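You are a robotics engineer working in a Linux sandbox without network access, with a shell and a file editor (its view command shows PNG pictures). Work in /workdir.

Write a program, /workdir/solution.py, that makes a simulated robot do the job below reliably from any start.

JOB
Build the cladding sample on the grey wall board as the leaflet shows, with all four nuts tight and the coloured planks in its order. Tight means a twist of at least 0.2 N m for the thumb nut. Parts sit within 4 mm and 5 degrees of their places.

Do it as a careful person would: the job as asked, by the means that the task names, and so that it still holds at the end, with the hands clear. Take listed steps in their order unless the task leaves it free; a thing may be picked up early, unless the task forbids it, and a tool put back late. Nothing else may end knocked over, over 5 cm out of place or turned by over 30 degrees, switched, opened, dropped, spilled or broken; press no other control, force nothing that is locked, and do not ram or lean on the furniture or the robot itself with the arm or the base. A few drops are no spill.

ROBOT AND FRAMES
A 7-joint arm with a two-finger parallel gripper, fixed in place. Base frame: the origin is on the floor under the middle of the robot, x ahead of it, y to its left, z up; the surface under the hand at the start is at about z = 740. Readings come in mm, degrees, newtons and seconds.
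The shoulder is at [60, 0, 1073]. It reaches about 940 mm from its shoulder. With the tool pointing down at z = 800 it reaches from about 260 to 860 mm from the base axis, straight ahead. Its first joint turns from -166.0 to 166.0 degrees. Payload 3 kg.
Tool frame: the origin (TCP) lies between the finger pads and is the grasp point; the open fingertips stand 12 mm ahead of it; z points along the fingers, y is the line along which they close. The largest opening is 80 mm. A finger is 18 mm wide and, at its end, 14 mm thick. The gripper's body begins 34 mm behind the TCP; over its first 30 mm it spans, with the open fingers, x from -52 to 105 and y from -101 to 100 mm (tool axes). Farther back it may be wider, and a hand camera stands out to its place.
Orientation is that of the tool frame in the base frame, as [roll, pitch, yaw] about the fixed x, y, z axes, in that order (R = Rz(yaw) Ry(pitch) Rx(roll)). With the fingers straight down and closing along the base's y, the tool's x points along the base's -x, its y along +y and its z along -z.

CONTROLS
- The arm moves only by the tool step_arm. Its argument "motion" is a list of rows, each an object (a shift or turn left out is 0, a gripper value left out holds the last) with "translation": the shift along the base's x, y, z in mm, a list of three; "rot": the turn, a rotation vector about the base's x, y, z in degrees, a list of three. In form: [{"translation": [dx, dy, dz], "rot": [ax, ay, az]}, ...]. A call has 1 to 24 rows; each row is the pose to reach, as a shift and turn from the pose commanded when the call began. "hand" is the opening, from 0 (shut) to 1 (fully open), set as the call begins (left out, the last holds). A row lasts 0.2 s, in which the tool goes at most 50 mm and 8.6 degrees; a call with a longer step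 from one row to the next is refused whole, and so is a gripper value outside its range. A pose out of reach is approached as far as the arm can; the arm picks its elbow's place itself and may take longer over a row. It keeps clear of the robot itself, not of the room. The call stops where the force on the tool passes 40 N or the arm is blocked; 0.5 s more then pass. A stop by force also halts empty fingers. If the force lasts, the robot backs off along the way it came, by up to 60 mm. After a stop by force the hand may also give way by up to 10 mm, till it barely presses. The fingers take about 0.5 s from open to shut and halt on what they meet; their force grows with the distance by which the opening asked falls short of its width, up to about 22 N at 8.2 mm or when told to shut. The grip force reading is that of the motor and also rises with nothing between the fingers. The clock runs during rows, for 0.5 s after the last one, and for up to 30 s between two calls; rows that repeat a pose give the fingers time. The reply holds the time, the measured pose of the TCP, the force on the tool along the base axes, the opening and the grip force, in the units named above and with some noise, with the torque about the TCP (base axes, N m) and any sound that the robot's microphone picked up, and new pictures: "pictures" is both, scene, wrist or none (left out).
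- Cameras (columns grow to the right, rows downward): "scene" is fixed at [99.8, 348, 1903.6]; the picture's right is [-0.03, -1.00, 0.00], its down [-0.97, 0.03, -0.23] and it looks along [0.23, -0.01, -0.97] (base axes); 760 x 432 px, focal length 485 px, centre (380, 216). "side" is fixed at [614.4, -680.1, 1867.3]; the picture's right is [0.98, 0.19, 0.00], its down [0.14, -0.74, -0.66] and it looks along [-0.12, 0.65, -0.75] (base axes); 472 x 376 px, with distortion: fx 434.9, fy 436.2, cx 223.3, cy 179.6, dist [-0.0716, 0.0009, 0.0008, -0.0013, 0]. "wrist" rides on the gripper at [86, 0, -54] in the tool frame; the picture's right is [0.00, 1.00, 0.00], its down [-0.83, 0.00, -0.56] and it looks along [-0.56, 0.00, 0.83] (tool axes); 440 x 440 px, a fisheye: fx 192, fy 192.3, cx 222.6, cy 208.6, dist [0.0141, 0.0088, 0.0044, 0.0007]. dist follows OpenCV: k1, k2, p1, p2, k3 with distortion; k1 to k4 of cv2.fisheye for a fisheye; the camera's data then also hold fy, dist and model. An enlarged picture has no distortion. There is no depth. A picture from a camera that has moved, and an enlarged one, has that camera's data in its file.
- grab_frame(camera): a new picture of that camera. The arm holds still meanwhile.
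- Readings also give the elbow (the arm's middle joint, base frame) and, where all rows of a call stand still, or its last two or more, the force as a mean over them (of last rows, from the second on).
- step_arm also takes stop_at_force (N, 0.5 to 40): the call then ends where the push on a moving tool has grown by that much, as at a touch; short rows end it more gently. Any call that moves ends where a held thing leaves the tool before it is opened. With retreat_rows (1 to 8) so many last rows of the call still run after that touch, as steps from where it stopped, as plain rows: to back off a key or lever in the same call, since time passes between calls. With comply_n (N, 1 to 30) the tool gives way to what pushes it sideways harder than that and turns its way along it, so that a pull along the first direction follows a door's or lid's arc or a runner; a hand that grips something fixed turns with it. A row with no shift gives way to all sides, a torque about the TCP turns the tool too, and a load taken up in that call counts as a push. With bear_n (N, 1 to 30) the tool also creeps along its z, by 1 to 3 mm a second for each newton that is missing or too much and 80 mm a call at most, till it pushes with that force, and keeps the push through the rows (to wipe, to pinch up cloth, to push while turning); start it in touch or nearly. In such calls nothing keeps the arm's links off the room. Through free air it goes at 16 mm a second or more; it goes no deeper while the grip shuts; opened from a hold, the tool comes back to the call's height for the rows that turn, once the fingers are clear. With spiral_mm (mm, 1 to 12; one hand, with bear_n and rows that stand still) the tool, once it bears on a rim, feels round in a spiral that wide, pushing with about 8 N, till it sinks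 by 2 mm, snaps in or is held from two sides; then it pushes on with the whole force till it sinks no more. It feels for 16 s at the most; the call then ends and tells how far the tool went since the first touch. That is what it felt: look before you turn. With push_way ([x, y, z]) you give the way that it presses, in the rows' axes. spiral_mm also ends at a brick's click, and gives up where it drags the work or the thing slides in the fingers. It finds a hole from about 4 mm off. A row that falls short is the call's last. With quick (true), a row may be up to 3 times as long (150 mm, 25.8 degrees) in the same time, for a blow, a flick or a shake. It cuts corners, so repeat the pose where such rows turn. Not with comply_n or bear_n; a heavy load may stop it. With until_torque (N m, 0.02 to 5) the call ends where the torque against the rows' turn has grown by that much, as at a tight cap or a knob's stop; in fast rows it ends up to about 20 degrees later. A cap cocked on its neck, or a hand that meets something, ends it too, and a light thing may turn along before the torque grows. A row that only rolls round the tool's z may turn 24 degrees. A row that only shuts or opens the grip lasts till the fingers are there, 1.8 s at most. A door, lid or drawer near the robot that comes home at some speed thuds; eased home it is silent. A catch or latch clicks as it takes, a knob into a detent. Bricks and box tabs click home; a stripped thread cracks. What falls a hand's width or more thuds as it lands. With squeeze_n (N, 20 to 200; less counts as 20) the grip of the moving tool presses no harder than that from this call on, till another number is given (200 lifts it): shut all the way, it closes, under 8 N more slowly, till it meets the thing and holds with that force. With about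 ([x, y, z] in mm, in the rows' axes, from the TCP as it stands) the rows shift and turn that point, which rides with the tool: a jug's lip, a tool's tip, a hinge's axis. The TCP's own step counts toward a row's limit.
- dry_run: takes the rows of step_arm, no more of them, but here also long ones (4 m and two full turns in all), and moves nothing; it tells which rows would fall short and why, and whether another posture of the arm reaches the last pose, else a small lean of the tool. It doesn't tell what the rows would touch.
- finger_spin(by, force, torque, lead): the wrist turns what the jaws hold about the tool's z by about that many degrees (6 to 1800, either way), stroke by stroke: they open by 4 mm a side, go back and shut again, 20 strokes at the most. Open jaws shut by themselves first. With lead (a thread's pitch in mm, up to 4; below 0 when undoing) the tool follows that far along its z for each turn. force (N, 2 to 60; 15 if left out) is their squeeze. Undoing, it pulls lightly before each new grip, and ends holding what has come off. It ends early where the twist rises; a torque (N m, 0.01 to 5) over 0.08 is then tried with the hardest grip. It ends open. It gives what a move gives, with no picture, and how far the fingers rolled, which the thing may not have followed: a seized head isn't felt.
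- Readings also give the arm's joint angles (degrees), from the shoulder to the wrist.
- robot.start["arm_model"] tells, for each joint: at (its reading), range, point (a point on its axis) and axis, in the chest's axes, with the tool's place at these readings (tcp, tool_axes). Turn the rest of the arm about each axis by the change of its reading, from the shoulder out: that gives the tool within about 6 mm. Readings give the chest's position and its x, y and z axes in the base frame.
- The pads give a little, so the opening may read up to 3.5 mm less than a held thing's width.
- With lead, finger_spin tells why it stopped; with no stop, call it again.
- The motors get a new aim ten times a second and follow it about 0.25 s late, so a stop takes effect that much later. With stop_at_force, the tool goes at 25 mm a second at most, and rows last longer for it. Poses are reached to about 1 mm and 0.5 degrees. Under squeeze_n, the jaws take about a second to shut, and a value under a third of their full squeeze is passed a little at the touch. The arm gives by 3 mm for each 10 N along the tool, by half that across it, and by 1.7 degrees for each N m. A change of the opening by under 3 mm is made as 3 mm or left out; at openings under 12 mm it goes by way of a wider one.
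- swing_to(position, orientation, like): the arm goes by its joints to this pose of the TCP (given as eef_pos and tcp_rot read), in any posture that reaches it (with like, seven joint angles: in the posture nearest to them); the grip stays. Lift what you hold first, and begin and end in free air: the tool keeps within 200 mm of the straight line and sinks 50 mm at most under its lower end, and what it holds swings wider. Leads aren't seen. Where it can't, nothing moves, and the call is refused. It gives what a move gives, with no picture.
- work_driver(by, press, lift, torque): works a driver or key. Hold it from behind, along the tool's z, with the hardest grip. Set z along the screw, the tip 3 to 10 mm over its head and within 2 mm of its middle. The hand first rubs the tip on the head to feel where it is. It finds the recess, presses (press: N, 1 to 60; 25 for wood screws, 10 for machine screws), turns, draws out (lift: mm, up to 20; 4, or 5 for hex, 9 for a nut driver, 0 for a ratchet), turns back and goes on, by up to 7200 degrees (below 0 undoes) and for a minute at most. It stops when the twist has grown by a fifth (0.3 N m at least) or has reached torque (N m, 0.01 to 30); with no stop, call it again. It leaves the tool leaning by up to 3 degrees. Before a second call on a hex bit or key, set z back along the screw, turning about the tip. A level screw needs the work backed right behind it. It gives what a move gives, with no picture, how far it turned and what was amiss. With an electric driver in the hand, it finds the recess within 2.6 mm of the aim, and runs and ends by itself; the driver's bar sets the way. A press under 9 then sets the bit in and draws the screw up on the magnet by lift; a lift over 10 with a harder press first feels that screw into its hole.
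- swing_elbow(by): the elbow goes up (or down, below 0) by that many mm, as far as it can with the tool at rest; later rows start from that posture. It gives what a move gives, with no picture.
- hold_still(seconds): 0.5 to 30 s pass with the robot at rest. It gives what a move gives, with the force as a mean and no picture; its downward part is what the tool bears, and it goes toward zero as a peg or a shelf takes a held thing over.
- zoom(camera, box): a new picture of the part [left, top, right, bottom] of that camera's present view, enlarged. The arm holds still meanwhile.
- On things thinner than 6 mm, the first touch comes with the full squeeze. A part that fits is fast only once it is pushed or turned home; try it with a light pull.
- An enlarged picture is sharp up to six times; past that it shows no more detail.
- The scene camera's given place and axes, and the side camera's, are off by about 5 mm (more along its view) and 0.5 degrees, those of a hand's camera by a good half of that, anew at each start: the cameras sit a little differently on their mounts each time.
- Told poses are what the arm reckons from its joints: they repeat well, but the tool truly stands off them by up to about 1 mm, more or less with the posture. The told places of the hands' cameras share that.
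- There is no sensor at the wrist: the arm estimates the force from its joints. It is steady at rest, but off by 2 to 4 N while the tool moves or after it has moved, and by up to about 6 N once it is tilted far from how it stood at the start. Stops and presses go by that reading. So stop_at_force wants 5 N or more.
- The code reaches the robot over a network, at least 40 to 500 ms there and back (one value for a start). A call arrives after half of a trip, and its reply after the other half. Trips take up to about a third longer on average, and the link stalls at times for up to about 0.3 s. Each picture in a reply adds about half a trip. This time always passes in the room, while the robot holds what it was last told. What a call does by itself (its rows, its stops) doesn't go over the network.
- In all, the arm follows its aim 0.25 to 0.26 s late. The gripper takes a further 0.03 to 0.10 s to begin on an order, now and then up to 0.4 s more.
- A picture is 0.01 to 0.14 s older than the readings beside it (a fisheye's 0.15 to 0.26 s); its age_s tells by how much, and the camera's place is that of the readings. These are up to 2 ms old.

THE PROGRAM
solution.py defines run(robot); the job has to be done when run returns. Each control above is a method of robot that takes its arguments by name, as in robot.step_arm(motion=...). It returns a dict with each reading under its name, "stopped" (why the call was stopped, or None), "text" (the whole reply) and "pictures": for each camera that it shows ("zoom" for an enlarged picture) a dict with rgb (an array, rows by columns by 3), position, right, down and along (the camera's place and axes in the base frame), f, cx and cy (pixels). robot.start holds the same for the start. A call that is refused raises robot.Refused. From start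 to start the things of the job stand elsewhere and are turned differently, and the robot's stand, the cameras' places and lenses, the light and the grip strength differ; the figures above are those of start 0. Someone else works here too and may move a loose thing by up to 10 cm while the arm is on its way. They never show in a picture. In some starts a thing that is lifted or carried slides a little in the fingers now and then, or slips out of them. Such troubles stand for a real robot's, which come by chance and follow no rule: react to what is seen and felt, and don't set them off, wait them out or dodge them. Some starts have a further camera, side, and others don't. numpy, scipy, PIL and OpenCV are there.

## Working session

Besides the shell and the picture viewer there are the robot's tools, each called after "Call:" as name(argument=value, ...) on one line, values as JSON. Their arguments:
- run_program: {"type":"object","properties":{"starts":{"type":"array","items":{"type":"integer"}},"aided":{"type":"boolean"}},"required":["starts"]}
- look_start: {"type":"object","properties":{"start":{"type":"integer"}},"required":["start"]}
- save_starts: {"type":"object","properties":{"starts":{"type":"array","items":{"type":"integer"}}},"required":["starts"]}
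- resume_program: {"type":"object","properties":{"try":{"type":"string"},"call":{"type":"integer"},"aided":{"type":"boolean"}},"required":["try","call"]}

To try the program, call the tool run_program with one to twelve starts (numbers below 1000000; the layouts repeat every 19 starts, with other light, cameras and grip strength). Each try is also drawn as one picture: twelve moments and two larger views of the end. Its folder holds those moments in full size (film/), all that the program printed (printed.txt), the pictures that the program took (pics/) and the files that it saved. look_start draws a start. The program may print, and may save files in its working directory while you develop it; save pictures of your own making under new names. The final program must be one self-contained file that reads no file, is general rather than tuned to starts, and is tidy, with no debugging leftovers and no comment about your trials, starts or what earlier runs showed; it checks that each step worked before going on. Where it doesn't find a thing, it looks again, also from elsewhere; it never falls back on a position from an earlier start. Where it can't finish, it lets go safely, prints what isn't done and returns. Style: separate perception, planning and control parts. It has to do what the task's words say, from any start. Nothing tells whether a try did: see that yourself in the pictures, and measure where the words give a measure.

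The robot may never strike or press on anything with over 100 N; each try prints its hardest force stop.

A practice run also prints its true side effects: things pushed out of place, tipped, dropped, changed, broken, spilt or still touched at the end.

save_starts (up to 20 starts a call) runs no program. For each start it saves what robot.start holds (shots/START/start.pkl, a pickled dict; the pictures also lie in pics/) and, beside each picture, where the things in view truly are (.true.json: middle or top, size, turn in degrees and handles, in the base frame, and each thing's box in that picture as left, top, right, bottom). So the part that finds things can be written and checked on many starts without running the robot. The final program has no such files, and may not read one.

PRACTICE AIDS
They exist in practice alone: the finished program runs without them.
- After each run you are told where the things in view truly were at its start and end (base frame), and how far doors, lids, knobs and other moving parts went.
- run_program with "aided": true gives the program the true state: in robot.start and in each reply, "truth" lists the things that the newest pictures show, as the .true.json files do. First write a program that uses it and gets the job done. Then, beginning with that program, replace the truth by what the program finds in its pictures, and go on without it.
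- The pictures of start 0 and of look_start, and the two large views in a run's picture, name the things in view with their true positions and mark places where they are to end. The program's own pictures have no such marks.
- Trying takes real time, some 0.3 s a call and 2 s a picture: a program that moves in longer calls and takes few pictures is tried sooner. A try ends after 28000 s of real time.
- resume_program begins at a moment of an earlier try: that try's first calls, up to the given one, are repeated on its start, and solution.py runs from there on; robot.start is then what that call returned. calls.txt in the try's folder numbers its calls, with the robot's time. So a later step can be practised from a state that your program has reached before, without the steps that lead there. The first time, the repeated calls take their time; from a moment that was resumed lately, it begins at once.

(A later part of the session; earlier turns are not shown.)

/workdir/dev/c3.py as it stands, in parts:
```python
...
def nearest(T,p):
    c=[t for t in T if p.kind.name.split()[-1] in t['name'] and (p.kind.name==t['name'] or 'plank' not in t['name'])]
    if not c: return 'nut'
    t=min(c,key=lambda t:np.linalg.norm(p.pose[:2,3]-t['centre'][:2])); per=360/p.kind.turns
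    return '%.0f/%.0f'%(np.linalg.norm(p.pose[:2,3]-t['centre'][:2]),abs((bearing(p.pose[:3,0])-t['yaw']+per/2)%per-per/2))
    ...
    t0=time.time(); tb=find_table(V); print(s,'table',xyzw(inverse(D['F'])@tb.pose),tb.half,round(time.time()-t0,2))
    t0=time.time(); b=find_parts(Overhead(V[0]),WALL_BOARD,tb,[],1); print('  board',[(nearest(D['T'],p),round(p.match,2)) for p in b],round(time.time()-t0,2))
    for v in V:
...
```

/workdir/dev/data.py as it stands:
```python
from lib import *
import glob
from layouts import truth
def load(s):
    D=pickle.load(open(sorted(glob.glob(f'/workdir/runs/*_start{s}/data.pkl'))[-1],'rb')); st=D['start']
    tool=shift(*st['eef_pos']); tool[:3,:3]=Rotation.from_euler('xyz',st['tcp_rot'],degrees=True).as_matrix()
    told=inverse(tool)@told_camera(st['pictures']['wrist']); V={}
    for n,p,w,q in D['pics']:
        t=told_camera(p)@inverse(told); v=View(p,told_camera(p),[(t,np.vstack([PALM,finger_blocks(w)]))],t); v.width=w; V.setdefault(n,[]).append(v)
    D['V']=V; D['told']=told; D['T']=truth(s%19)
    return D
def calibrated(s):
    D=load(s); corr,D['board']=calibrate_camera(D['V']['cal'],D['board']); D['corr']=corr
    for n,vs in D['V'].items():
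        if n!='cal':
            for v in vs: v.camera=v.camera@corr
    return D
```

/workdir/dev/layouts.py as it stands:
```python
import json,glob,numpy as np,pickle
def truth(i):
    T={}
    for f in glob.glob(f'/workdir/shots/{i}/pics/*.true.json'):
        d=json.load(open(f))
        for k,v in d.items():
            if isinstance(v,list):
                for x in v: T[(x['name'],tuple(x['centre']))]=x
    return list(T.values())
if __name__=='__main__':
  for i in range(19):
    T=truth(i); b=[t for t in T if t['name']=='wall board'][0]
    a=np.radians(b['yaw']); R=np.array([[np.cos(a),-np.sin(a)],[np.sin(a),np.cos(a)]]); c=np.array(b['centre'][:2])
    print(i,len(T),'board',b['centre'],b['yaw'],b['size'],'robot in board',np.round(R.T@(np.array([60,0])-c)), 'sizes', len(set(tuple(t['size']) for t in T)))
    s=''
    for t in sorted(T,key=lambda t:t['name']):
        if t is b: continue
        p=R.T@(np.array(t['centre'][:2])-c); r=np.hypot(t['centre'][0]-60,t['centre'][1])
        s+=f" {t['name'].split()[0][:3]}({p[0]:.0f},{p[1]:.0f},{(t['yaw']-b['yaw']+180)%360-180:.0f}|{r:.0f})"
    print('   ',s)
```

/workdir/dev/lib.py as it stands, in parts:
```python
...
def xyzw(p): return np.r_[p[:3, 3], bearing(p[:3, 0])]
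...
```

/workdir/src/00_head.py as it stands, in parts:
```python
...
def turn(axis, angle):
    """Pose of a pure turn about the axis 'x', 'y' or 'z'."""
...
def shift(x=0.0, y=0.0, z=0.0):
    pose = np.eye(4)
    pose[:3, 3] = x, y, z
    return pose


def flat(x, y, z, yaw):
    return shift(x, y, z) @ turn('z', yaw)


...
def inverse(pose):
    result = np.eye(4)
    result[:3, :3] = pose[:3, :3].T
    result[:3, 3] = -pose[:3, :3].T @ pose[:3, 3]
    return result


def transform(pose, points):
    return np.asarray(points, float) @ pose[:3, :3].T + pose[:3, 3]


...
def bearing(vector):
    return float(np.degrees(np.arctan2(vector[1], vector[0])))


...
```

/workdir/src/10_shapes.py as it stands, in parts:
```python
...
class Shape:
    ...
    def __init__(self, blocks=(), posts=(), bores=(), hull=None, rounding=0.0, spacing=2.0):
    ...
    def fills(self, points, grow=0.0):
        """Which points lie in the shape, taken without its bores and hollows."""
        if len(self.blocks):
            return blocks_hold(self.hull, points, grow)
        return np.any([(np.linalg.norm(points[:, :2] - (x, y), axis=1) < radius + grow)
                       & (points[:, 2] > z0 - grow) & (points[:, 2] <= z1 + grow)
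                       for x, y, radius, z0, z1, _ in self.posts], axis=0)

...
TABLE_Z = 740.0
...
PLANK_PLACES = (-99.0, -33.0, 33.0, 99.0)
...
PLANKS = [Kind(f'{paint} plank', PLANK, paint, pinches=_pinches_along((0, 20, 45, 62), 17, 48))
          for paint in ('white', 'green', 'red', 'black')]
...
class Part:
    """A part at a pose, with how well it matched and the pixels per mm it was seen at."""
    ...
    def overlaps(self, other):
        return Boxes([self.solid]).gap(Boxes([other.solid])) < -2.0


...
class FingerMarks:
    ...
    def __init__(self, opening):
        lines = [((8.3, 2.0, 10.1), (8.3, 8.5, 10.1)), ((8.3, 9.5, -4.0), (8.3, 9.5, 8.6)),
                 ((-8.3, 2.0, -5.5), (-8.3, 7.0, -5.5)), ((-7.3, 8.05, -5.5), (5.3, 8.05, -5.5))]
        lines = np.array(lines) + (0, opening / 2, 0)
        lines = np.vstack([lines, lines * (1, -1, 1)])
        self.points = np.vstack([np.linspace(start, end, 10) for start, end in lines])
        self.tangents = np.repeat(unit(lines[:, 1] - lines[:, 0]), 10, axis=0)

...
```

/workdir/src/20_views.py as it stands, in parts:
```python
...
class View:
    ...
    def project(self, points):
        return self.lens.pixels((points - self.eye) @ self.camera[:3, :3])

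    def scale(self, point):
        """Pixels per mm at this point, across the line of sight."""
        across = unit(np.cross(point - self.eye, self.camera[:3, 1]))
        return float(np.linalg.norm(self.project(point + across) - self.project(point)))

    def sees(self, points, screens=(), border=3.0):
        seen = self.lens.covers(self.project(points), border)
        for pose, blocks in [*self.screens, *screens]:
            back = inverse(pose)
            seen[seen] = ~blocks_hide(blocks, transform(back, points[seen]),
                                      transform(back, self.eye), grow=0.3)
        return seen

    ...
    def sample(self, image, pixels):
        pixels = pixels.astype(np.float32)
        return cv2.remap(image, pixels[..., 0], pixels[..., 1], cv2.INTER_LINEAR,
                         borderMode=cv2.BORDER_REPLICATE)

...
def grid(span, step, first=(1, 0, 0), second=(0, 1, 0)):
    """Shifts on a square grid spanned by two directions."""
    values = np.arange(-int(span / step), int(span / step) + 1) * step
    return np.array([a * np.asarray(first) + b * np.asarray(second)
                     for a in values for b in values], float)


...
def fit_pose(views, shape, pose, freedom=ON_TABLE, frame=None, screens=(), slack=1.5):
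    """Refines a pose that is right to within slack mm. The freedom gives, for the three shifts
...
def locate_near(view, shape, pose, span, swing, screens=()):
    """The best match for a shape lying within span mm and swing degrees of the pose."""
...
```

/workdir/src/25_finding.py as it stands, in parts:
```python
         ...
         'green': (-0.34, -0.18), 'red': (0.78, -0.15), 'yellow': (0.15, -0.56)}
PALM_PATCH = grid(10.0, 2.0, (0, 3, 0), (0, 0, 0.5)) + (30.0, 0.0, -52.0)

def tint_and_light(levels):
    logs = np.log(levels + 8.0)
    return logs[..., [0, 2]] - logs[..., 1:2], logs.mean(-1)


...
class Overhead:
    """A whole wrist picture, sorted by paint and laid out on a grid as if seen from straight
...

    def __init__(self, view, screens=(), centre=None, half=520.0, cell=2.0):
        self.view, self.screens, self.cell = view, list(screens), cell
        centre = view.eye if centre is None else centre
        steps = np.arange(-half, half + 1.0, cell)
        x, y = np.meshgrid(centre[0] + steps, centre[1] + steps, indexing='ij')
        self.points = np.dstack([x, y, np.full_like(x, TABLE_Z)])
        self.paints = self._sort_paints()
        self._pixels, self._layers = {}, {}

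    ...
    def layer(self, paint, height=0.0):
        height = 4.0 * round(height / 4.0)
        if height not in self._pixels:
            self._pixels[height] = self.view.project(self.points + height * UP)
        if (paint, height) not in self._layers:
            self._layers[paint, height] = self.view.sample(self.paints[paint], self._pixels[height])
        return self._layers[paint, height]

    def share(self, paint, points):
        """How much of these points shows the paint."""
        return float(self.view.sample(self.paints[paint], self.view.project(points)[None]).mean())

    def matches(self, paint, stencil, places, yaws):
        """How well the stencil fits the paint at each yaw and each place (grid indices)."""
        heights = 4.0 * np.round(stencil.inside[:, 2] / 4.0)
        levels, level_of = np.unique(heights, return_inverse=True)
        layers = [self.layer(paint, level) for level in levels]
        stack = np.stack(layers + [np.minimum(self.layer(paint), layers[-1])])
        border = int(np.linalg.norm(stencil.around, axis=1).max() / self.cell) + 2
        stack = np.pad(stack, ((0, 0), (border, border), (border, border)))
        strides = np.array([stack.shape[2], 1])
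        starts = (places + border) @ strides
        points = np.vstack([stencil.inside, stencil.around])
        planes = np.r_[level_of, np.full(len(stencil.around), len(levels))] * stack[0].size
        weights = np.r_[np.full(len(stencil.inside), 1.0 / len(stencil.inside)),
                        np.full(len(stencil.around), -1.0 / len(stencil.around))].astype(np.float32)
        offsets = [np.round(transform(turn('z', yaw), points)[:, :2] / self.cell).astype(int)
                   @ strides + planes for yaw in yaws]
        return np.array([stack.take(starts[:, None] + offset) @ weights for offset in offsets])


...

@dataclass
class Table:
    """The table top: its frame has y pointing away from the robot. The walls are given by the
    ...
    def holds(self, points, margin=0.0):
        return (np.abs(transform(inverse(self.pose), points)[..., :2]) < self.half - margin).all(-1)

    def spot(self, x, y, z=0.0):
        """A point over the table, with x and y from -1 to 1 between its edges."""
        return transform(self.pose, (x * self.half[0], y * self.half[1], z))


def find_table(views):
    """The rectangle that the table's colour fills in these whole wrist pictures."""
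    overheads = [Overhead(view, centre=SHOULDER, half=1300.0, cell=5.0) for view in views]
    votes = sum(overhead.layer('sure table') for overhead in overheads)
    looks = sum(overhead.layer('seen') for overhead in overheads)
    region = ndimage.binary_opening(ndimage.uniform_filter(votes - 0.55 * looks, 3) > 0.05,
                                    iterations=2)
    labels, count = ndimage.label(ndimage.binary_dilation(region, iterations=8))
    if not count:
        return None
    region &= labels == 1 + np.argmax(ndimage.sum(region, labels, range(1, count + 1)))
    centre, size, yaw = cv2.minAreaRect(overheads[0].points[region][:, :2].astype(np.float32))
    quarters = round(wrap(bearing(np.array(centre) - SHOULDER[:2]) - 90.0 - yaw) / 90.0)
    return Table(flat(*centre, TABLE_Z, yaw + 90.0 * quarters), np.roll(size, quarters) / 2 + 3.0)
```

View /tmp/a.png

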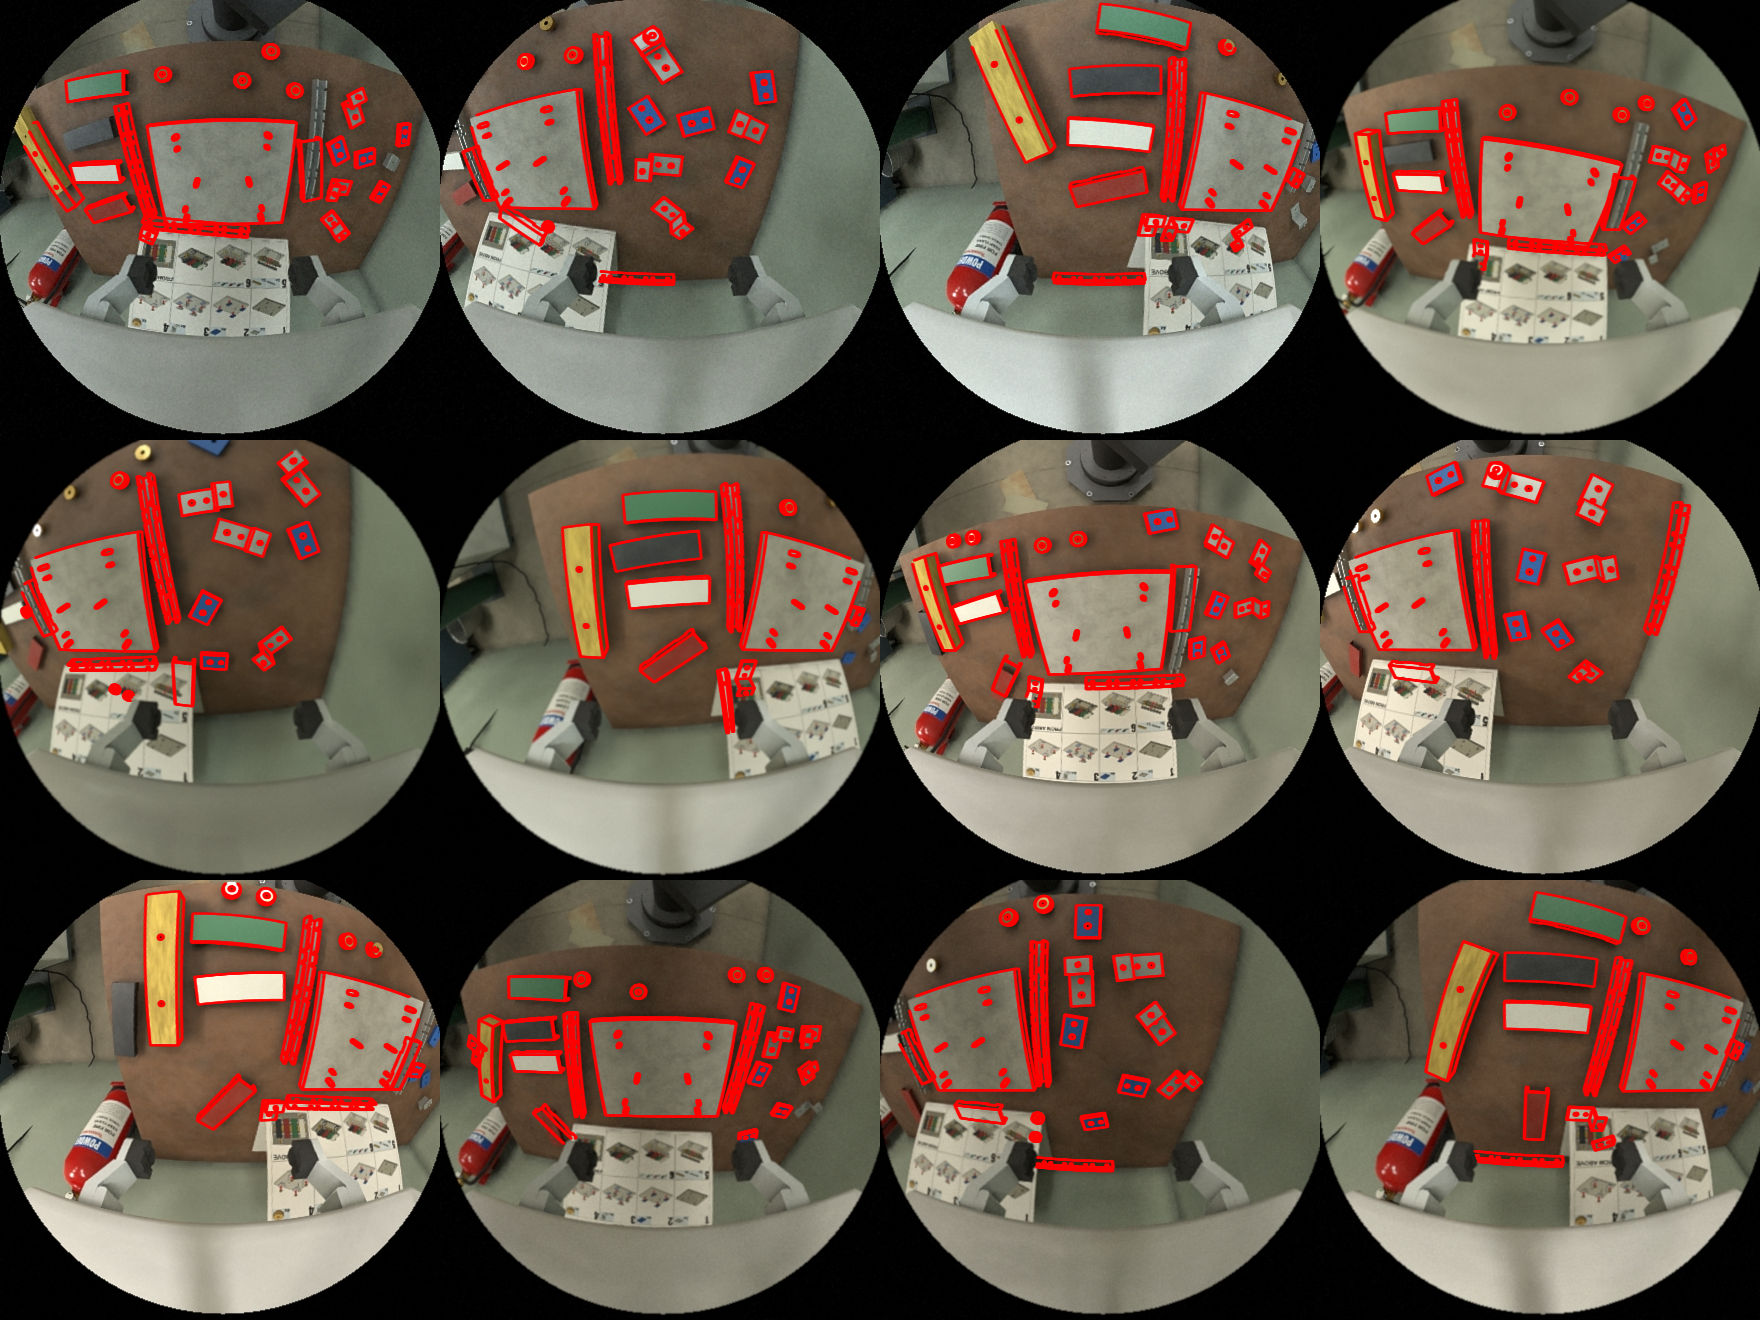

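```bash
cd /workdir; python3 - <<'E'
p='/workdir/src/25_finding.py'; s=open(p).read()
a=s.index('    def matches(self'); 
s=s[:a]+'''    def matches(self, paint, stencil, table, stride, yaws):
        """Places on the table where the stencil may fit the paint, with score and yaw for each."""
        on_table = table.holds(self.points)
        levels, level_of = np.unique(4.0 * np.round(stencil.inside[:, 2] / 4.0), return_inverse=True)
        layers = [self.layer(paint, level) for level in levels]
        shown = (ndimage.uniform_filter(layers[0], 7) > 0.3) & on_table
        places = stride * np.argwhere(shown[::stride, ::stride])
        stack = np.stack(layers + [np.minimum(self.layer(paint), layers[-1])]) * on_table
        points = np.vstack([stencil.inside, stencil.around])
        border = int(np.linalg.norm(points, axis=1).max() / self.cell) + 2
        stack = np.pad(stack, ((0, 0), (border, border), (border, border)))
        strides = np.array([stack.shape[2], 1])
        starts = (places + border) @ strides
        planes = np.r_[level_of, np.full(len(stencil.around), len(levels))] * stack[0].size
        weights = np.r_[np.full(len(stencil.inside), 1.0 / len(stencil.inside)),
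                        np.full(len(stencil.around), -1.0 / len(stencil.around))].astype(np.float32)
        offsets = [np.round(transform(turn('z', yaw), points)[:, :2] / self.cell).astype(int)
                   @ strides + planes for yaw in yaws]
        scores = np.array([stack.take(starts[:, None] + offset) @ weights for offset in offsets])
        return self.points[tuple(places.T)], scores.max(0), yaws[scores.argmax(0)]


Stencil = namedtuple('Stencil', 'rest inside around')


def make_stencil(shape, rest, most=110):
    """Points on the upper and lower faces of a shape resting on the table, and points around it."""
    rest = shift(*-transform(rest, shape.middle)[:2], -transform(rest, shape.corners)[:, 2].min()) @ rest
    cells = grid(shape.radius + 12.0, 2.0)
    heights = np.arange(1.0, transform(rest, shape.corners)[:, 2].max(), 2.0)
    filled = np.array([shape.fills(transform(inverse(rest), cells + z * UP)) for z in heights])
    covered = filled.any(0).reshape(int(np.sqrt(len(cells))), -1)
    depth = (ndimage.distance_transform_edt(covered) - ndimage.distance_transform_edt(~covered)).ravel()
    faces = heights[filled.argmax(0)], heights[::-1][filled[::-1].argmax(0)]
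    inside = np.vstack([(cells + face[:, None] * UP)[depth > 1.5] for face in faces])
    shuffle = np.random.default_rng(0).permutation
    return Stencil(rest, shuffle(inside)[:most], shuffle(cells[np.abs(depth + 3.5) < 1.0])[:most])


@functools.cache
def upright_stencil(kind):
    return make_stencil(kind.shape, np.eye(4))


def refine(view, kind, pose, span, screens=()):
    """The edge fit of a part near the pose, tried either way round if its ends differ."""
    middle = transform(pose, kind.shape.middle)
    swing = 0.0 if kind is NUTS else min(8.0, np.degrees(span / kind.shape.radius))
    poses = [pose] + [flat(*middle, 180.0) @ shift(*-middle) @ pose] * (kind.turns == 1)
    fits = [fit_pose([view], kind.shape, locate_near(view, kind.shape, guess, span, swing, screens),
                     screens=screens) for guess in poses]
    return max(fits, key=lambda fit: fit.support)


def candidates(overhead, table, kind, stencil):
    """Parts of this kind that both the colours and the edges of the picture speak for."""
    view, stride = overhead.view, 4 if kind is WALL_BOARD else 2
    span = {1: 360.0, 2: 180.0}.get(kind.turns, 0.1)
    yaws = np.arange(0.0, span, np.degrees(3.0 * stride / kind.shape.radius))
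    points, scores, yaws = overhead.matches(kind.paint, stencil, table, stride, yaws)
    for _ in range(kind.count + 3):
        if not len(scores) or scores.max() < 0.55:
            return
        index = scores.argmax()
        pose = flat(*points[index], yaws[index]) @ stencil.rest
        fit = refine(view, kind, pose, 3.0 * stride, overhead.screens)
        if scores[index] * fit.support > LEAST_MATCH:
            yield Part(kind, fit.pose, scores[index] * fit.support, view.scale(points[index]))
        near = transform(inverse(pose), points * (1, 1, 0) + transform(pose, kind.shape.middle) * UP)
        scores[kind.shape.fills(near, grow=14.0)] = 0.0


def find_parts(overhead, table, kinds):
    """The parts that the picture shows standing on the table; of overlapping ones the best."""
    found = []
    options = [part for kind in kinds for part in candidates(overhead, table, kind, upright_stencil(kind))]
    for part in sorted(options, key=lambda part: -part.match):
        if not any(part.overlaps(other) for other in found):
            found.append(part)
    return found


def find_leaflet(overhead, table):
    """The pose of the leaflet, which stands on the table and faces the robot."""
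    across = np.linspace(-208.0, 208.0, 27)
    sheet = transform(LEAFLET_LEAN, [(x, y, 0.0) for x in across for y in (5.0, 14.0, 60.0, 120.0)])
    around = np.array([(x, -8.0, 0.0) for x in across] + [(side * 222.0, y, 0.0) for side in (-1, 1)
                                                          for y in np.arange(0.0, 30.0, 4.0)])
    yaws = bearing(table.pose[:3, 0]) + np.arange(-45.0, 45.0, 1.5)
    points, scores, yaws = overhead.matches('white', Stencil(None, sheet, around), table, 2, yaws)
    if not len(scores) or scores.max() < 0.4:
        return None
    pose = flat(*points[scores.argmax()], yaws[scores.argmax()]) @ LEAFLET_LEAN
    return fit_pose([overhead.view], LEAFLET, pose, screens=overhead.screens, slack=4.0).pose


def read_order(view, leaflet):
    """The planks from left to right as the leaflet's view from above shows them, or None."""
    tint, light = tint_and_light(view.levels)
    patch = grid(3.0, 1.5, (1, 0, 0), (0, 4, 0))
    readings = []
    for slip in grid(12.0, 2.0):
        pixels = view.project(transform(leaflet, np.array(LEAFLET_STRIPES)[:, None] + patch + slip))
        tints, lights = view.sample(tint, pixels), view.sample(light, pixels)
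        redness = tints[..., 0].mean(1)
        merits = {'red': redness, 'green': -redness, 'white': lights.mean(1) - 2 * np.abs(redness),
                  'black': -lights.mean(1) - 2 * np.abs(redness)}
        uneven = lights.std(1).sum()
        for order in itertools.permutations(PLANKS):
            readings.append((sum(merits[kind.paint][i] for i, kind in enumerate(order)) - uneven, order))
    merit, order = max(readings, key=lambda reading: reading[0])
    runner_up = max(other for other, other_order in readings if other_order != order)
    return order if merit > runner_up + 0.3 else None


'''+s[s.index('@dataclass\nclass Table'):]
s=s.replace("PALM_PATCH =","LEAST_MATCH = 0.5\nPALM_PATCH =")
s+='''

def is_open_side(views, table, side):
    """Whether the pictures show the room beyond this end of the table, rather than a plain wall."""
    beyond = np.array([table.spot(side, y, z) for y in np.linspace(-0.9, 0.7, 40)
                       for z in (30.0, 60.0, 90.0)])
    view = min(views, key=lambda view: np.linalg.norm(view.eye - beyond.mean(0)))
    beyond = beyond[view.sees(beyond, border=8.0)]
    if len(beyond) < 60:
        return False
    lights = view.sample(tint_and_light(view.levels)[1], view.project(beyond)[None])
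    print('    side',side,len(beyond),np.percentile(lights,[5,50,95]),np.ptp(np.percentile(lights, (5, 95))))
    return np.ptp(np.percentile(lights, (5, 95))) > 0.5
'''
open(p,'w').write(s)
p='/workdir/dev/c3.py'; s=open(p).read()
s=s[:s.index("    t0=time.time(); b=")]+'''    b=find_parts(Overhead(V[0]),tb,[WALL_BOARD]); sc=[(b[0].pose,BOARD.blocks)]
    t0=time.time(); L=find_leaflet(Overhead(V[0],sc),tb); print('  board',[(nearest(D['T'],p),round(p.match,2)) for p in b],'leaf',xyzw(inverse(D['F'])@L),round(time.time()-t0,2))
    z=D['V']['leafzoom'][0]; f=fit_pose([z],LEAFLET,L,slack=4); o=read_order(z,f.pose); print('  ',xyzw(inverse(D['F'])@f.pose),f.support,o and [k.paint for k in o],[is_open_side(V,tb,k) for k in(-1,1)])
    sc.append((L,LEAFLET.hull))
    for v in V:
        t0=time.time(); found=find_parts(Overhead(v,sc),tb,KIT); found.sort(key=lambda p:p.kind.name)
        print('  ',round(time.time()-t0,1),' '.join(f"{p.kind.name[:3]}:{nearest(D['T'],p)}({p.match:.2f})" for p in found))
'''
open(p,'w').write(s)
E
python3 dev/c3.py
```

```text
19 table [ 2.47 57.63  0.    0.  ] [556.31 344.18] 0.24
  board [('3/0', np.float32(0.89))] leaf [ 24.2  176.2    0.    -7.29] 0.26
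    side -1 91 [4.62 4.8  4.85] 0.2218799591064453
    side 1 93 [3.49 4.62 5.14] 1.6473165035247797
   [ 23.31 177.34   0.    -7.16] 1.0 ['white', 'green', 'red', 'black'] [np.False_, np.True_]
   3.4 bla:1/1(0.75) bra:2/1(0.85) gre:2/0(0.93) pad:2/1(0.97) pad:2/1(0.96) pad:3/1(0.91) pad:2/0(0.85) rai:3/0(0.84) rai:2/0(0.81) red:3/0(0.95) sla:43/0(0.51) thu:nut(0.99) thu:nut(0.99) thu:nut(0.98) thu:nut(0.98) whi:2/0(0.84)
   2.4 bla:197/72(0.58) bra:2/0(0.90) pad:2/0(1.00) pad:1/0(1.00) pad:2/0(0.95) pad:2/1(0.92) rai:1/1(0.70) thu:nut(0.84) thu:nut(0.70)
   2.1 bla:2/0(0.98) bra:87/2(0.75) gre:2/1(0.95) rai:3/0(0.85) red:3/0(0.98) sla:4/1(0.85) thu:nut(0.59) whi:2/1(0.98)
20 table [-1.77 52.73  0.    6.44] [559.46 345.69] 0.16
  board [('3/1', np.float32(0.71))] leaf [-15.3  182.34   0.     2.86] 0.24
    side -1 89 [4.56 4.72 4.78] 0.2194036483764652
    side 1 89 [4.02 4.53 5.06] 1.0453930377960203
   [-17.26 183.64   0.     3.11] 1.0 ['white', 'green', 'red', 'black'] [np.False_, np.True_]
   3.1 bla:2/0(0.70) bra:2/1(0.89) gre:1/0(0.96) pad:2/0(0.93) pad:3/1(0.78) pad:3/1(0.78) pad:18/111(0.51) rai:6/0(0.78) rai:2/0(0.72) red:4/0(0.91) sla:11/0(0.74) thu:nut(0.97) thu:nut(0.97) thu:nut(0.88) thu:nut(0.83) whi:3/1(0.73)
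   2.1 bra:4/0(0.91) pad:3/1(1.00) pad:3/0(0.98) pad:3/1(0.95) rai:5/1(0.66) thu:nut(0.79)
   2.0 bla:2/0(0.94) bra:163/151(0.62) gre:1/0(1.00) rai:1/0(0.74) red:4/0(0.94) sla:2/0(0.92) thu:nut(0.79) whi:2/0(0.82)
21 table [ 3.95 80.94  0.   -2.2 ] [559.67 349.49] 0.16
  board [('1/0', np.float32(0.84))] leaf [ 19.53 183.79   0.    -3.21] 0.23
    side -1 90 [4.74 4.89 4.96] 0.22457876205444371
    side 1 92 [3.55 4.72 5.19] 1.6401371598243717
   [ 18.89 185.46   0.    -3.29] 1.0 ['white', 'green', 'red', 'black'] [np.False_, np.True_]
   2.9 bra:3/0(0.91) gre:1/0(0.90) pad:2/1(1.00) pad:2/180(0.96) pad:2/2(0.95) pad:2/1(0.94) rai:3/0(0.82) rai:1/2(0.73) red:3/1(0.60) sla:2/1(0.79) thu:nut(0.98) thu:nut(0.96) thu:nut(0.62) thu:nut(0.56) whi:2/1(0.96)
   2.2 bra:1/1(0.89) pad:1/0(1.00) pad:1/1(0.98) pad:2/1(0.94) pad:1/0(0.76) rai:3/0(0.79)
   2.2 bla:1/1(0.87) bra:204/136(0.65) gre:2/0(0.78) rai:2/0(0.81) red:3/0(0.96) sla:1/0(0.93) thu:nut(0.90) thu:nut(0.50) whi:2/1(0.99)
22 table [14.87 74.28  0.   -3.  ] [559.85 345.95] 0.17
  board [('2/0', np.float32(0.81))] leaf [ 56.33 195.83   0.    -3.08] 0.24
    side -1 90 [4.36 4.56 4.61] 0.24973623752593976
    side 1 96 [3.33 4.36 5.02] 1.6850151419639587
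   [ 54.97 196.77  -0.    -2.89] 1.0 ['white', 'green', 'red', 'black'] [np.False_, np.True_]
   2.7 bla:2/0(0.87) bra:2/0(0.92) gre:2/0(0.96) pad:1/1(1.00) pad:2/1(0.85) pad:2/1(0.76) rai:3/0(0.83) rai:3/1(0.80) sla:4/0(0.66) thu:nut(0.99) thu:nut(0.99) thu:nut(0.91) thu:nut(0.82) whi:3/0(0.87)
   2.2 bra:1/0(0.94) pad:2/1(1.00) pad:2/0(0.99) pad:2/0(0.90) pad:1/1(0.87) rai:2/1(0.76) thu:nut(0.84) thu:nut(0.84)
   2.2 bla:1/0(0.97) bla:518/87(0.56) gre:1/0(0.78) pad:10/82(0.63) rai:4/1(0.72) red:2/1(0.92) sla:2/0(0.91) thu:nut(0.81) thu:nut(0.80) whi:2/0(0.95)
23 table [-1.43 94.46  0.   -2.8 ] [559.95 347.61] 0.16
  board [('3/0', np.float32(0.83))] leaf [ 35.33 199.13   0.     0.76] 0.22
    side -1 85 [4.33 4.48 4.58] 0.253327560424804
    side 1 91 [3.48 4.5  5.05] 1.5659996271133423
   [ 43.66 201.39   0.     0.96] 0.6827956989247311 ['green', 'red', 'black', 'white'] [np.False_, np.True_]
   2.7 bla:1/0(0.95) bra:4/0(0.98) gre:2/0(0.93) pad:4/1(0.99) pad:4/0(0.94) pad:3/0(0.82) pad:3/0(0.82) rai:4/0(0.77) rai:2/0(0.72) red:2/0(0.94) sla:1/0(0.91) thu:nut(0.97) thu:nut(0.95) thu:nut(0.88) thu:nut(0.81)
   2.5 bla:206/19(0.57) bra:4/0(0.90) pad:3/0(1.00) pad:3/1(1.00) pad:4/1(0.99) pad:2/0(0.99) rai:4/1(0.78) thu:nut(0.87) thu:nut(0.71)
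   2.1 bla:2/1(0.94) gre:2/0(0.78) rai:3/0(0.82) red:2/0(0.98) sla:1/0(0.98) thu:nut(1.00) thu:nut(0.66) whi:3/0(0.76)
24 table [-1.33 98.91  0.   -1.41] [560.55 344.5 ] 0.16
  board [('1/0', np.float32(0.78))] leaf [ -5.3  202.56  -0.    -0.3 ] 0.23
    side -1 87 [4.53 4.67 4.7 ] 0.17182984352111852
    side 1 89 [3.76 4.48 5.14] 1.3782947540283201
   [ -6.15 204.41  -0.    -0.13] 1.0 ['white', 'green', 'red', 'black'] [np.False_, np.True_]
   2.6 bla:1/1(0.87) bra:2/0(0.93) gre:1/0(0.93) pad:1/0(0.97) pad:1/1(0.95) pad:2/1(0.91) rai:1/0(0.80) rai:2/1(0.75) thu:nut(0.99) thu:nut(0.99) thu:nut(0.95) thu:nut(0.82) whi:0/0(0.81)
   2.2 bla:158/73(0.58) bra:2/0(0.95) pad:1/1(1.00) pad:1/0(1.00) pad:1/0(0.97) pad:2/1(0.90) rai:4/0(0.81) thu:nut(1.00) thu:nut(0.99) thu:nut(0.87)
   2.1 bla:1/1(0.94) bra:157/123(0.70) gre:2/0(0.94) rai:1/0(0.76) red:2/0(0.93) sla:1/1(0.84) whi:2/0(0.79)
```

```bash
cd /workdir; python3 - <<'E'
p='/workdir/src/25_finding.py'; s=open(p).read()
s=s.replace('''    def __init__(self, view, screens=(), centre=None, half=520.0, cell=2.0):
        self.view, self.screens, self.cell = view, list(screens), cell
        centre = view.eye if centre is None else centre
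        steps = np.arange(-half, half + 1.0, cell)
        x, y = np.meshgrid(centre[0] + steps, centre[1] + steps, indexing='ij')
''','''    def __init__(self, view, screens=(), cell=2.0, centre=None, radius=None):
        self.view, self.screens, self.cell = view, list(screens), cell
        self.centre = view.eye if centre is None else centre
        self.radius = radius or 1.35 * (view.eye[2] - TABLE_Z)
        steps = np.arange(-self.radius - 130.0, self.radius + 131.0, cell)
        x, y = np.meshgrid(self.centre[0] + steps, self.centre[1] + steps, indexing='ij')
''')
s=s.replace('''    def matches(self''','''    def is_near(self, points):
        return np.linalg.norm((points - self.centre)[..., :2], axis=-1) < self.radius

    def matches(self''')
s=s.replace("> 0.3) & on_table\n","> 0.3) & on_table & self.is_near(self.points)\n")
s=s.replace("centre=SHOULDER, half=1300.0, cell=5.0","cell=5.0, centre=SHOULDER, radius=1200.0")
s=s.replace('''        if scores[index] * fit.support > LEAST_MATCH:
            yield Part(kind, fit.pose, scores[index] * fit.support, view.scale(points[index]))
        near = transform(inverse(pose), points * (1, 1, 0) + transform(pose, kind.shape.middle) * UP)
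        scores[kind.shape.fills(near, grow=14.0)] = 0.0
''','''        match = float(scores[index] * fit.support)
        if match > LEAST_MATCH and overhead.share('seen', transform(pose, stencil.inside)) > 0.8:
            yield Part(kind, fit.pose, match, view.scale(points[index]))
        offsets = transform(inverse(flat(*points[index], yaws[index])), points)
        scores[(np.abs(offsets) < np.abs(stencil.around).max(0) + 6.0).all(1)] = 0.0
''').replace('''        pose = flat(*points[index], yaws[index]) @ stencil.rest
        fit = refine(view, kind, pose,''','''        pose = flat(*points[index], yaws[index])
        fit = refine(view, kind, pose @ stencil.rest,''')
s=s.replace("screens=overhead.screens, slack=4.0).pose","screens=overhead.screens).pose")
a=s.index('def read_order'); b=s.index('@dataclass\nclass Table')
s=s[:a]+'''def read_order(view, leaflet):
    """The planks from left to right as the leaflet's drawing from above shows them, or None."""
    tint, light = tint_and_light(view.levels)
    rim = np.array([(x, y, 0.0) for x in (-1, -0.3, 0.3, 1) for y in (-1, -0.3, 0.3, 1)
                    if 1 in (abs(x), abs(y))])

    def at(image, centre, points):
        return view.sample(image, view.project(transform(leaflet, centre + np.atleast_2d(points)[None])))[0]

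    def stands_out(centre):
        paper, board = (at(light, centre, rim * (DRAWING_HALF + step)) for step in (2.0, -3.0))
        return paper.mean() - board.mean() - board.std()

    centre = max(DRAWING_MIDDLE + grid(20.0, 1.0), key=stands_out)
    patch = grid(3.0, 1.5, (1, 0, 0), (0, 4, 0))
    stripes = [patch + (x * DRAWING_HALF[0] / 150.0, 0.0, 0.0) for x in PLANK_PLACES]
    redness = np.array([at(tint, centre, stripe)[:, 0].mean() for stripe in stripes])
    lights = np.array([at(light, centre, stripe).mean() for stripe in stripes])
    green, *plain, red = np.argsort(redness)
    black, white = sorted(plain, key=lambda place: lights[place])
    print('    order',centre,round(stands_out(centre),2),redness,lights)
    if min(np.diff(np.sort(redness))[[0, 2]]) < 0.12 or lights[white] < lights[black] + 0.6:
        return None
    places = {'white': white, 'green': green, 'red': red, 'black': black}
    return sorted(PLANKS, key=lambda kind: places[kind.paint])


'''+s[b:]
s=s.replace("    print('    side',side,len(beyond),np.percentile(lights,[5,50,95]),np.ptp(np.percentile(lights, (5, 95))))\n","").replace("(5, 95))) > 0.5","(5, 95))) > 0.6")
open(p,'w').write(s)
p='/workdir/src/10_shapes.py'; s=open(p).read()
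a=s.index('LEAFLET_STRIPES'); b=s.index('\n',a)
s=s[:a]+"DRAWING_MIDDLE, DRAWING_HALF = np.array([154.0, 66.0, 0.0]), np.array([45.5, 38.0, 0.0])"+s[b:]
open(p,'w').write(s)
E
sed -i 's/LEAFLET,L,slack=4)/LEAFLET,L,slack=3)/' dev/c3.py; python3 dev/c3.py
```

```text
19 table [ 2.47 57.63  0.    0.  ] [556.31 344.18] 0.22
  board [('3/0', 0.81)] leaf [ 24.19 176.2    0.    -7.29] 0.34
    order [153.  66.   0.] 0.38 [-0.02 -0.36  0.61 -0.03] [5.13 4.29 4.21 3.99]
   [ 23.31 177.34   0.    -7.16] 1.0 ['white', 'green', 'red', 'black'] [np.False_, np.True_]
   3.6 bla:1/1(0.73) bra:3/0(0.92) bra:3/0(0.90) bra:2/1(0.85) bra:3/0(0.83) gre:2/0(0.93) pad:2/1(0.97) pad:2/1(0.96) pad:3/1(0.92) pad:2/0(0.87) rai:3/0(0.84) rai:2/0(0.80) red:3/0(0.95) sla:43/0(0.51) thu:nut(0.99) thu:nut(0.98) thu:nut(0.98) thu:nut(0.97) whi:2/0(0.83)
   2.4 bra:3/1(0.97) bra:1/1(0.94) bra:3/0(0.92) bra:2/0(0.90) pad:1/0(1.00) pad:2/0(1.00) pad:2/0(0.96) pad:2/1(0.91) rai:2/1(0.75) thu:nut(0.83) thu:nut(0.68)
   2.3 bla:2/0(0.99) gre:2/1(0.94) rai:3/0(0.84) red:3/0(0.98) sla:1/1(0.97) thu:nut(0.59) whi:2/1(0.98)
20 table [-1.77 52.73  0.    6.44] [559.46 345.69] 0.17
  board [('3/1', 0.71)] leaf [-15.33 182.35   0.     2.85] 0.32
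    order [152.  67.   0.] 0.22 [ 0.02 -0.2   0.5   0.05] [5.04 4.3  4.24 4.08]
   [-17.29 183.63   0.     3.1 ] 1.0 ['white', 'green', 'red', 'black'] [np.False_, np.True_]
   3.3 bla:2/0(0.70) bra:2/1(0.88) bra:3/0(0.86) bra:3/0(0.80) gre:1/0(0.96) pad:2/0(0.93) pad:3/1(0.80) pad:3/1(0.78) pad:18/112(0.52) rai:2/0(0.71) rai:1/3(0.68) red:4/0(0.93) sla:3/0(0.87) thu:nut(0.98) thu:nut(0.97) thu:nut(0.88) thu:nut(0.84) whi:3/0(0.73)
   2.3 bra:4/0(0.92) bra:3/0(0.91) bra:2/0(0.90) bra:2/0(0.81) pad:3/1(1.00) pad:3/0(0.98) pad:3/1(0.96) rai:5/1(0.65) thu:nut(0.75)
   2.3 bla:2/0(0.93) gre:1/0(1.00) rai:1/0(0.73) red:4/0(0.95) sla:2/0(0.93) thu:nut(0.80) whi:2/0(0.83)
21 table [ 3.95 80.94  0.   -2.2 ] [559.67 349.49] 0.16
  board [('1/0', 0.83)] leaf [ 19.54 183.79   0.    -3.21] 0.31
    order [153.  67.   0.] 0.35 [ 0.05 -0.26  0.66  0.06] [5.18 4.36 4.3  4.08]
   [ 18.89 185.47   0.    -3.29] 1.0 ['white', 'green', 'red', 'black'] [np.False_, np.True_]
   3.1 bra:3/0(0.95) bra:2/0(0.93) bra:3/0(0.92) gre:1/0(0.90) pad:2/1(1.00) pad:2/0(0.96) pad:2/1(0.96) pad:2/2(0.95) rai:3/0(0.82) rai:1/2(0.74) red:3/1(0.92) sla:2/1(0.79) thu:nut(0.98) thu:nut(0.96) thu:nut(0.62) thu:nut(0.55) whi:2/1(0.97)
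   2.4 bra:1/0(0.97) bra:1/0(0.96) bra:2/0(0.91) bra:1/1(0.89) pad:1/0(1.00) pad:1/1(0.98) pad:2/1(0.94) pad:1/0(0.75) rai:3/0(0.79)
   2.3 bla:1/1(0.87) gre:2/0(0.78) rai:2/0(0.81) red:3/0(0.96) sla:1/0(0.93) thu:nut(0.90) whi:2/1(0.99)
22 table [14.87 74.28  0.   -3.  ] [559.85 345.95] 0.17
  board [('2/0', 0.84)] leaf [ 56.34 195.82   0.    -3.08] 0.31
    order [153.  67.   0.] 0.28 [ 0.04 -0.22  0.59  0.06] [5.15 4.37 4.29 4.09]
   [ 54.96 196.77   0.    -2.9 ] 1.0 ['white', 'green', 'red', 'black'] [np.False_, np.True_]
   3.3 bla:2/0(0.87) bra:2/0(0.91) bra:2/0(0.85) bra:3/0(0.81) gre:2/0(0.97) pad:1/1(1.00) pad:2/1(0.86) pad:2/1(0.81) pad:3/3(0.62) rai:2/0(0.83) rai:3/1(0.81) red:4/0(0.80) sla:4/0(0.81) thu:nut(0.99) thu:nut(0.98) thu:nut(0.92) thu:nut(0.82) whi:3/0(0.88)
   2.5 bra:2/0(0.96) bra:1/0(0.95) bra:1/0(0.94) bra:3/0(0.87) pad:2/1(1.00) pad:2/0(1.00) pad:2/0(0.90) pad:1/1(0.88) rai:2/1(0.76) thu:nut(0.85) thu:nut(0.84)
   2.3 bla:1/0(0.97) gre:1/0(0.78) rai:4/1(0.72) red:2/1(0.93) sla:2/0(0.89) thu:nut(0.82) thu:nut(0.79) whi:2/0(0.95)
23 table [-1.43 94.46  0.   -2.8 ] [559.95 347.61] 0.16
  board [('3/0', 0.85)] leaf [ 23.29 199.04   0.     0.75] 0.29
    order [153.  67.   0.] 0.33 [-0.01 -0.31  0.57 -0.03] [5.03 4.22 4.16 3.96]
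   [ 22.1  200.62   0.     0.83] 1.0 ['white', 'green', 'red', 'black'] [np.False_, np.True_]
   3.0 bla:1/0(0.95) bra:4/0(0.99) bra:4/1(0.86) bra:4/0(0.86) gre:2/0(0.92) pad:4/1(0.99) pad:4/0(0.94) pad:3/1(0.83) pad:3/0(0.81) rai:4/0(0.77) rai:2/0(0.72) red:2/0(0.94) sla:1/0(0.91) thu:nut(0.98) thu:nut(0.94) thu:nut(0.88) thu:nut(0.81)
   2.7 bra:3/0(0.97) bra:4/0(0.93) bra:3/1(0.90) bra:4/0(0.90) pad:3/0(1.00) pad:3/1(0.99) pad:4/1(0.99) pad:2/0(0.99) rai:4/1(0.78) thu:nut(0.88) thu:nut(0.71)
   2.3 bla:2/1(0.94) gre:2/0(0.77) rai:3/0(0.82) red:2/0(0.98) sla:1/0(0.97) thu:nut(0.99) thu:nut(0.66) whi:3/0(0.77)
24 table [-1.33 98.91  0.   -1.41] [560.55 344.5 ] 0.16
  board [('1/0', 0.79)] leaf [ -5.3  202.57   0.    -0.3 ] 0.3
    order [152.  67.   0.] 0.22 [ 0.01 -0.24  0.51  0.03] [5.19 4.46 4.41 4.23]
   [ -6.15 204.41   0.    -0.12] 1.0 ['white', 'green', 'red', 'black'] [np.False_, np.True_]
   3.1 bla:1/1(0.88) bra:2/0(0.93) bra:2/0(0.83) bra:2/0(0.82) gre:1/0(0.93) pad:1/0(0.98) pad:1/1(0.97) pad:2/1(0.90) rai:1/0(0.80) rai:2/1(0.75) thu:nut(0.98) thu:nut(0.98) thu:nut(0.95) thu:nut(0.82) whi:0/0(0.83)
   2.5 bra:1/1(0.96) bra:2/0(0.95) bra:2/0(0.93) bra:1/0(0.92) pad:1/1(1.00) pad:1/0(1.00) pad:1/0(0.97) pad:2/1(0.93) rai:4/0(0.81) thu:nut(1.00) thu:nut(0.99) thu:nut(0.87)
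   2.3 bla:1/1(0.94) gre:2/0(0.95) rai:1/0(0.76) red:2/0(0.93) sla:1/1(0.83) whi:2/0(0.79)
```

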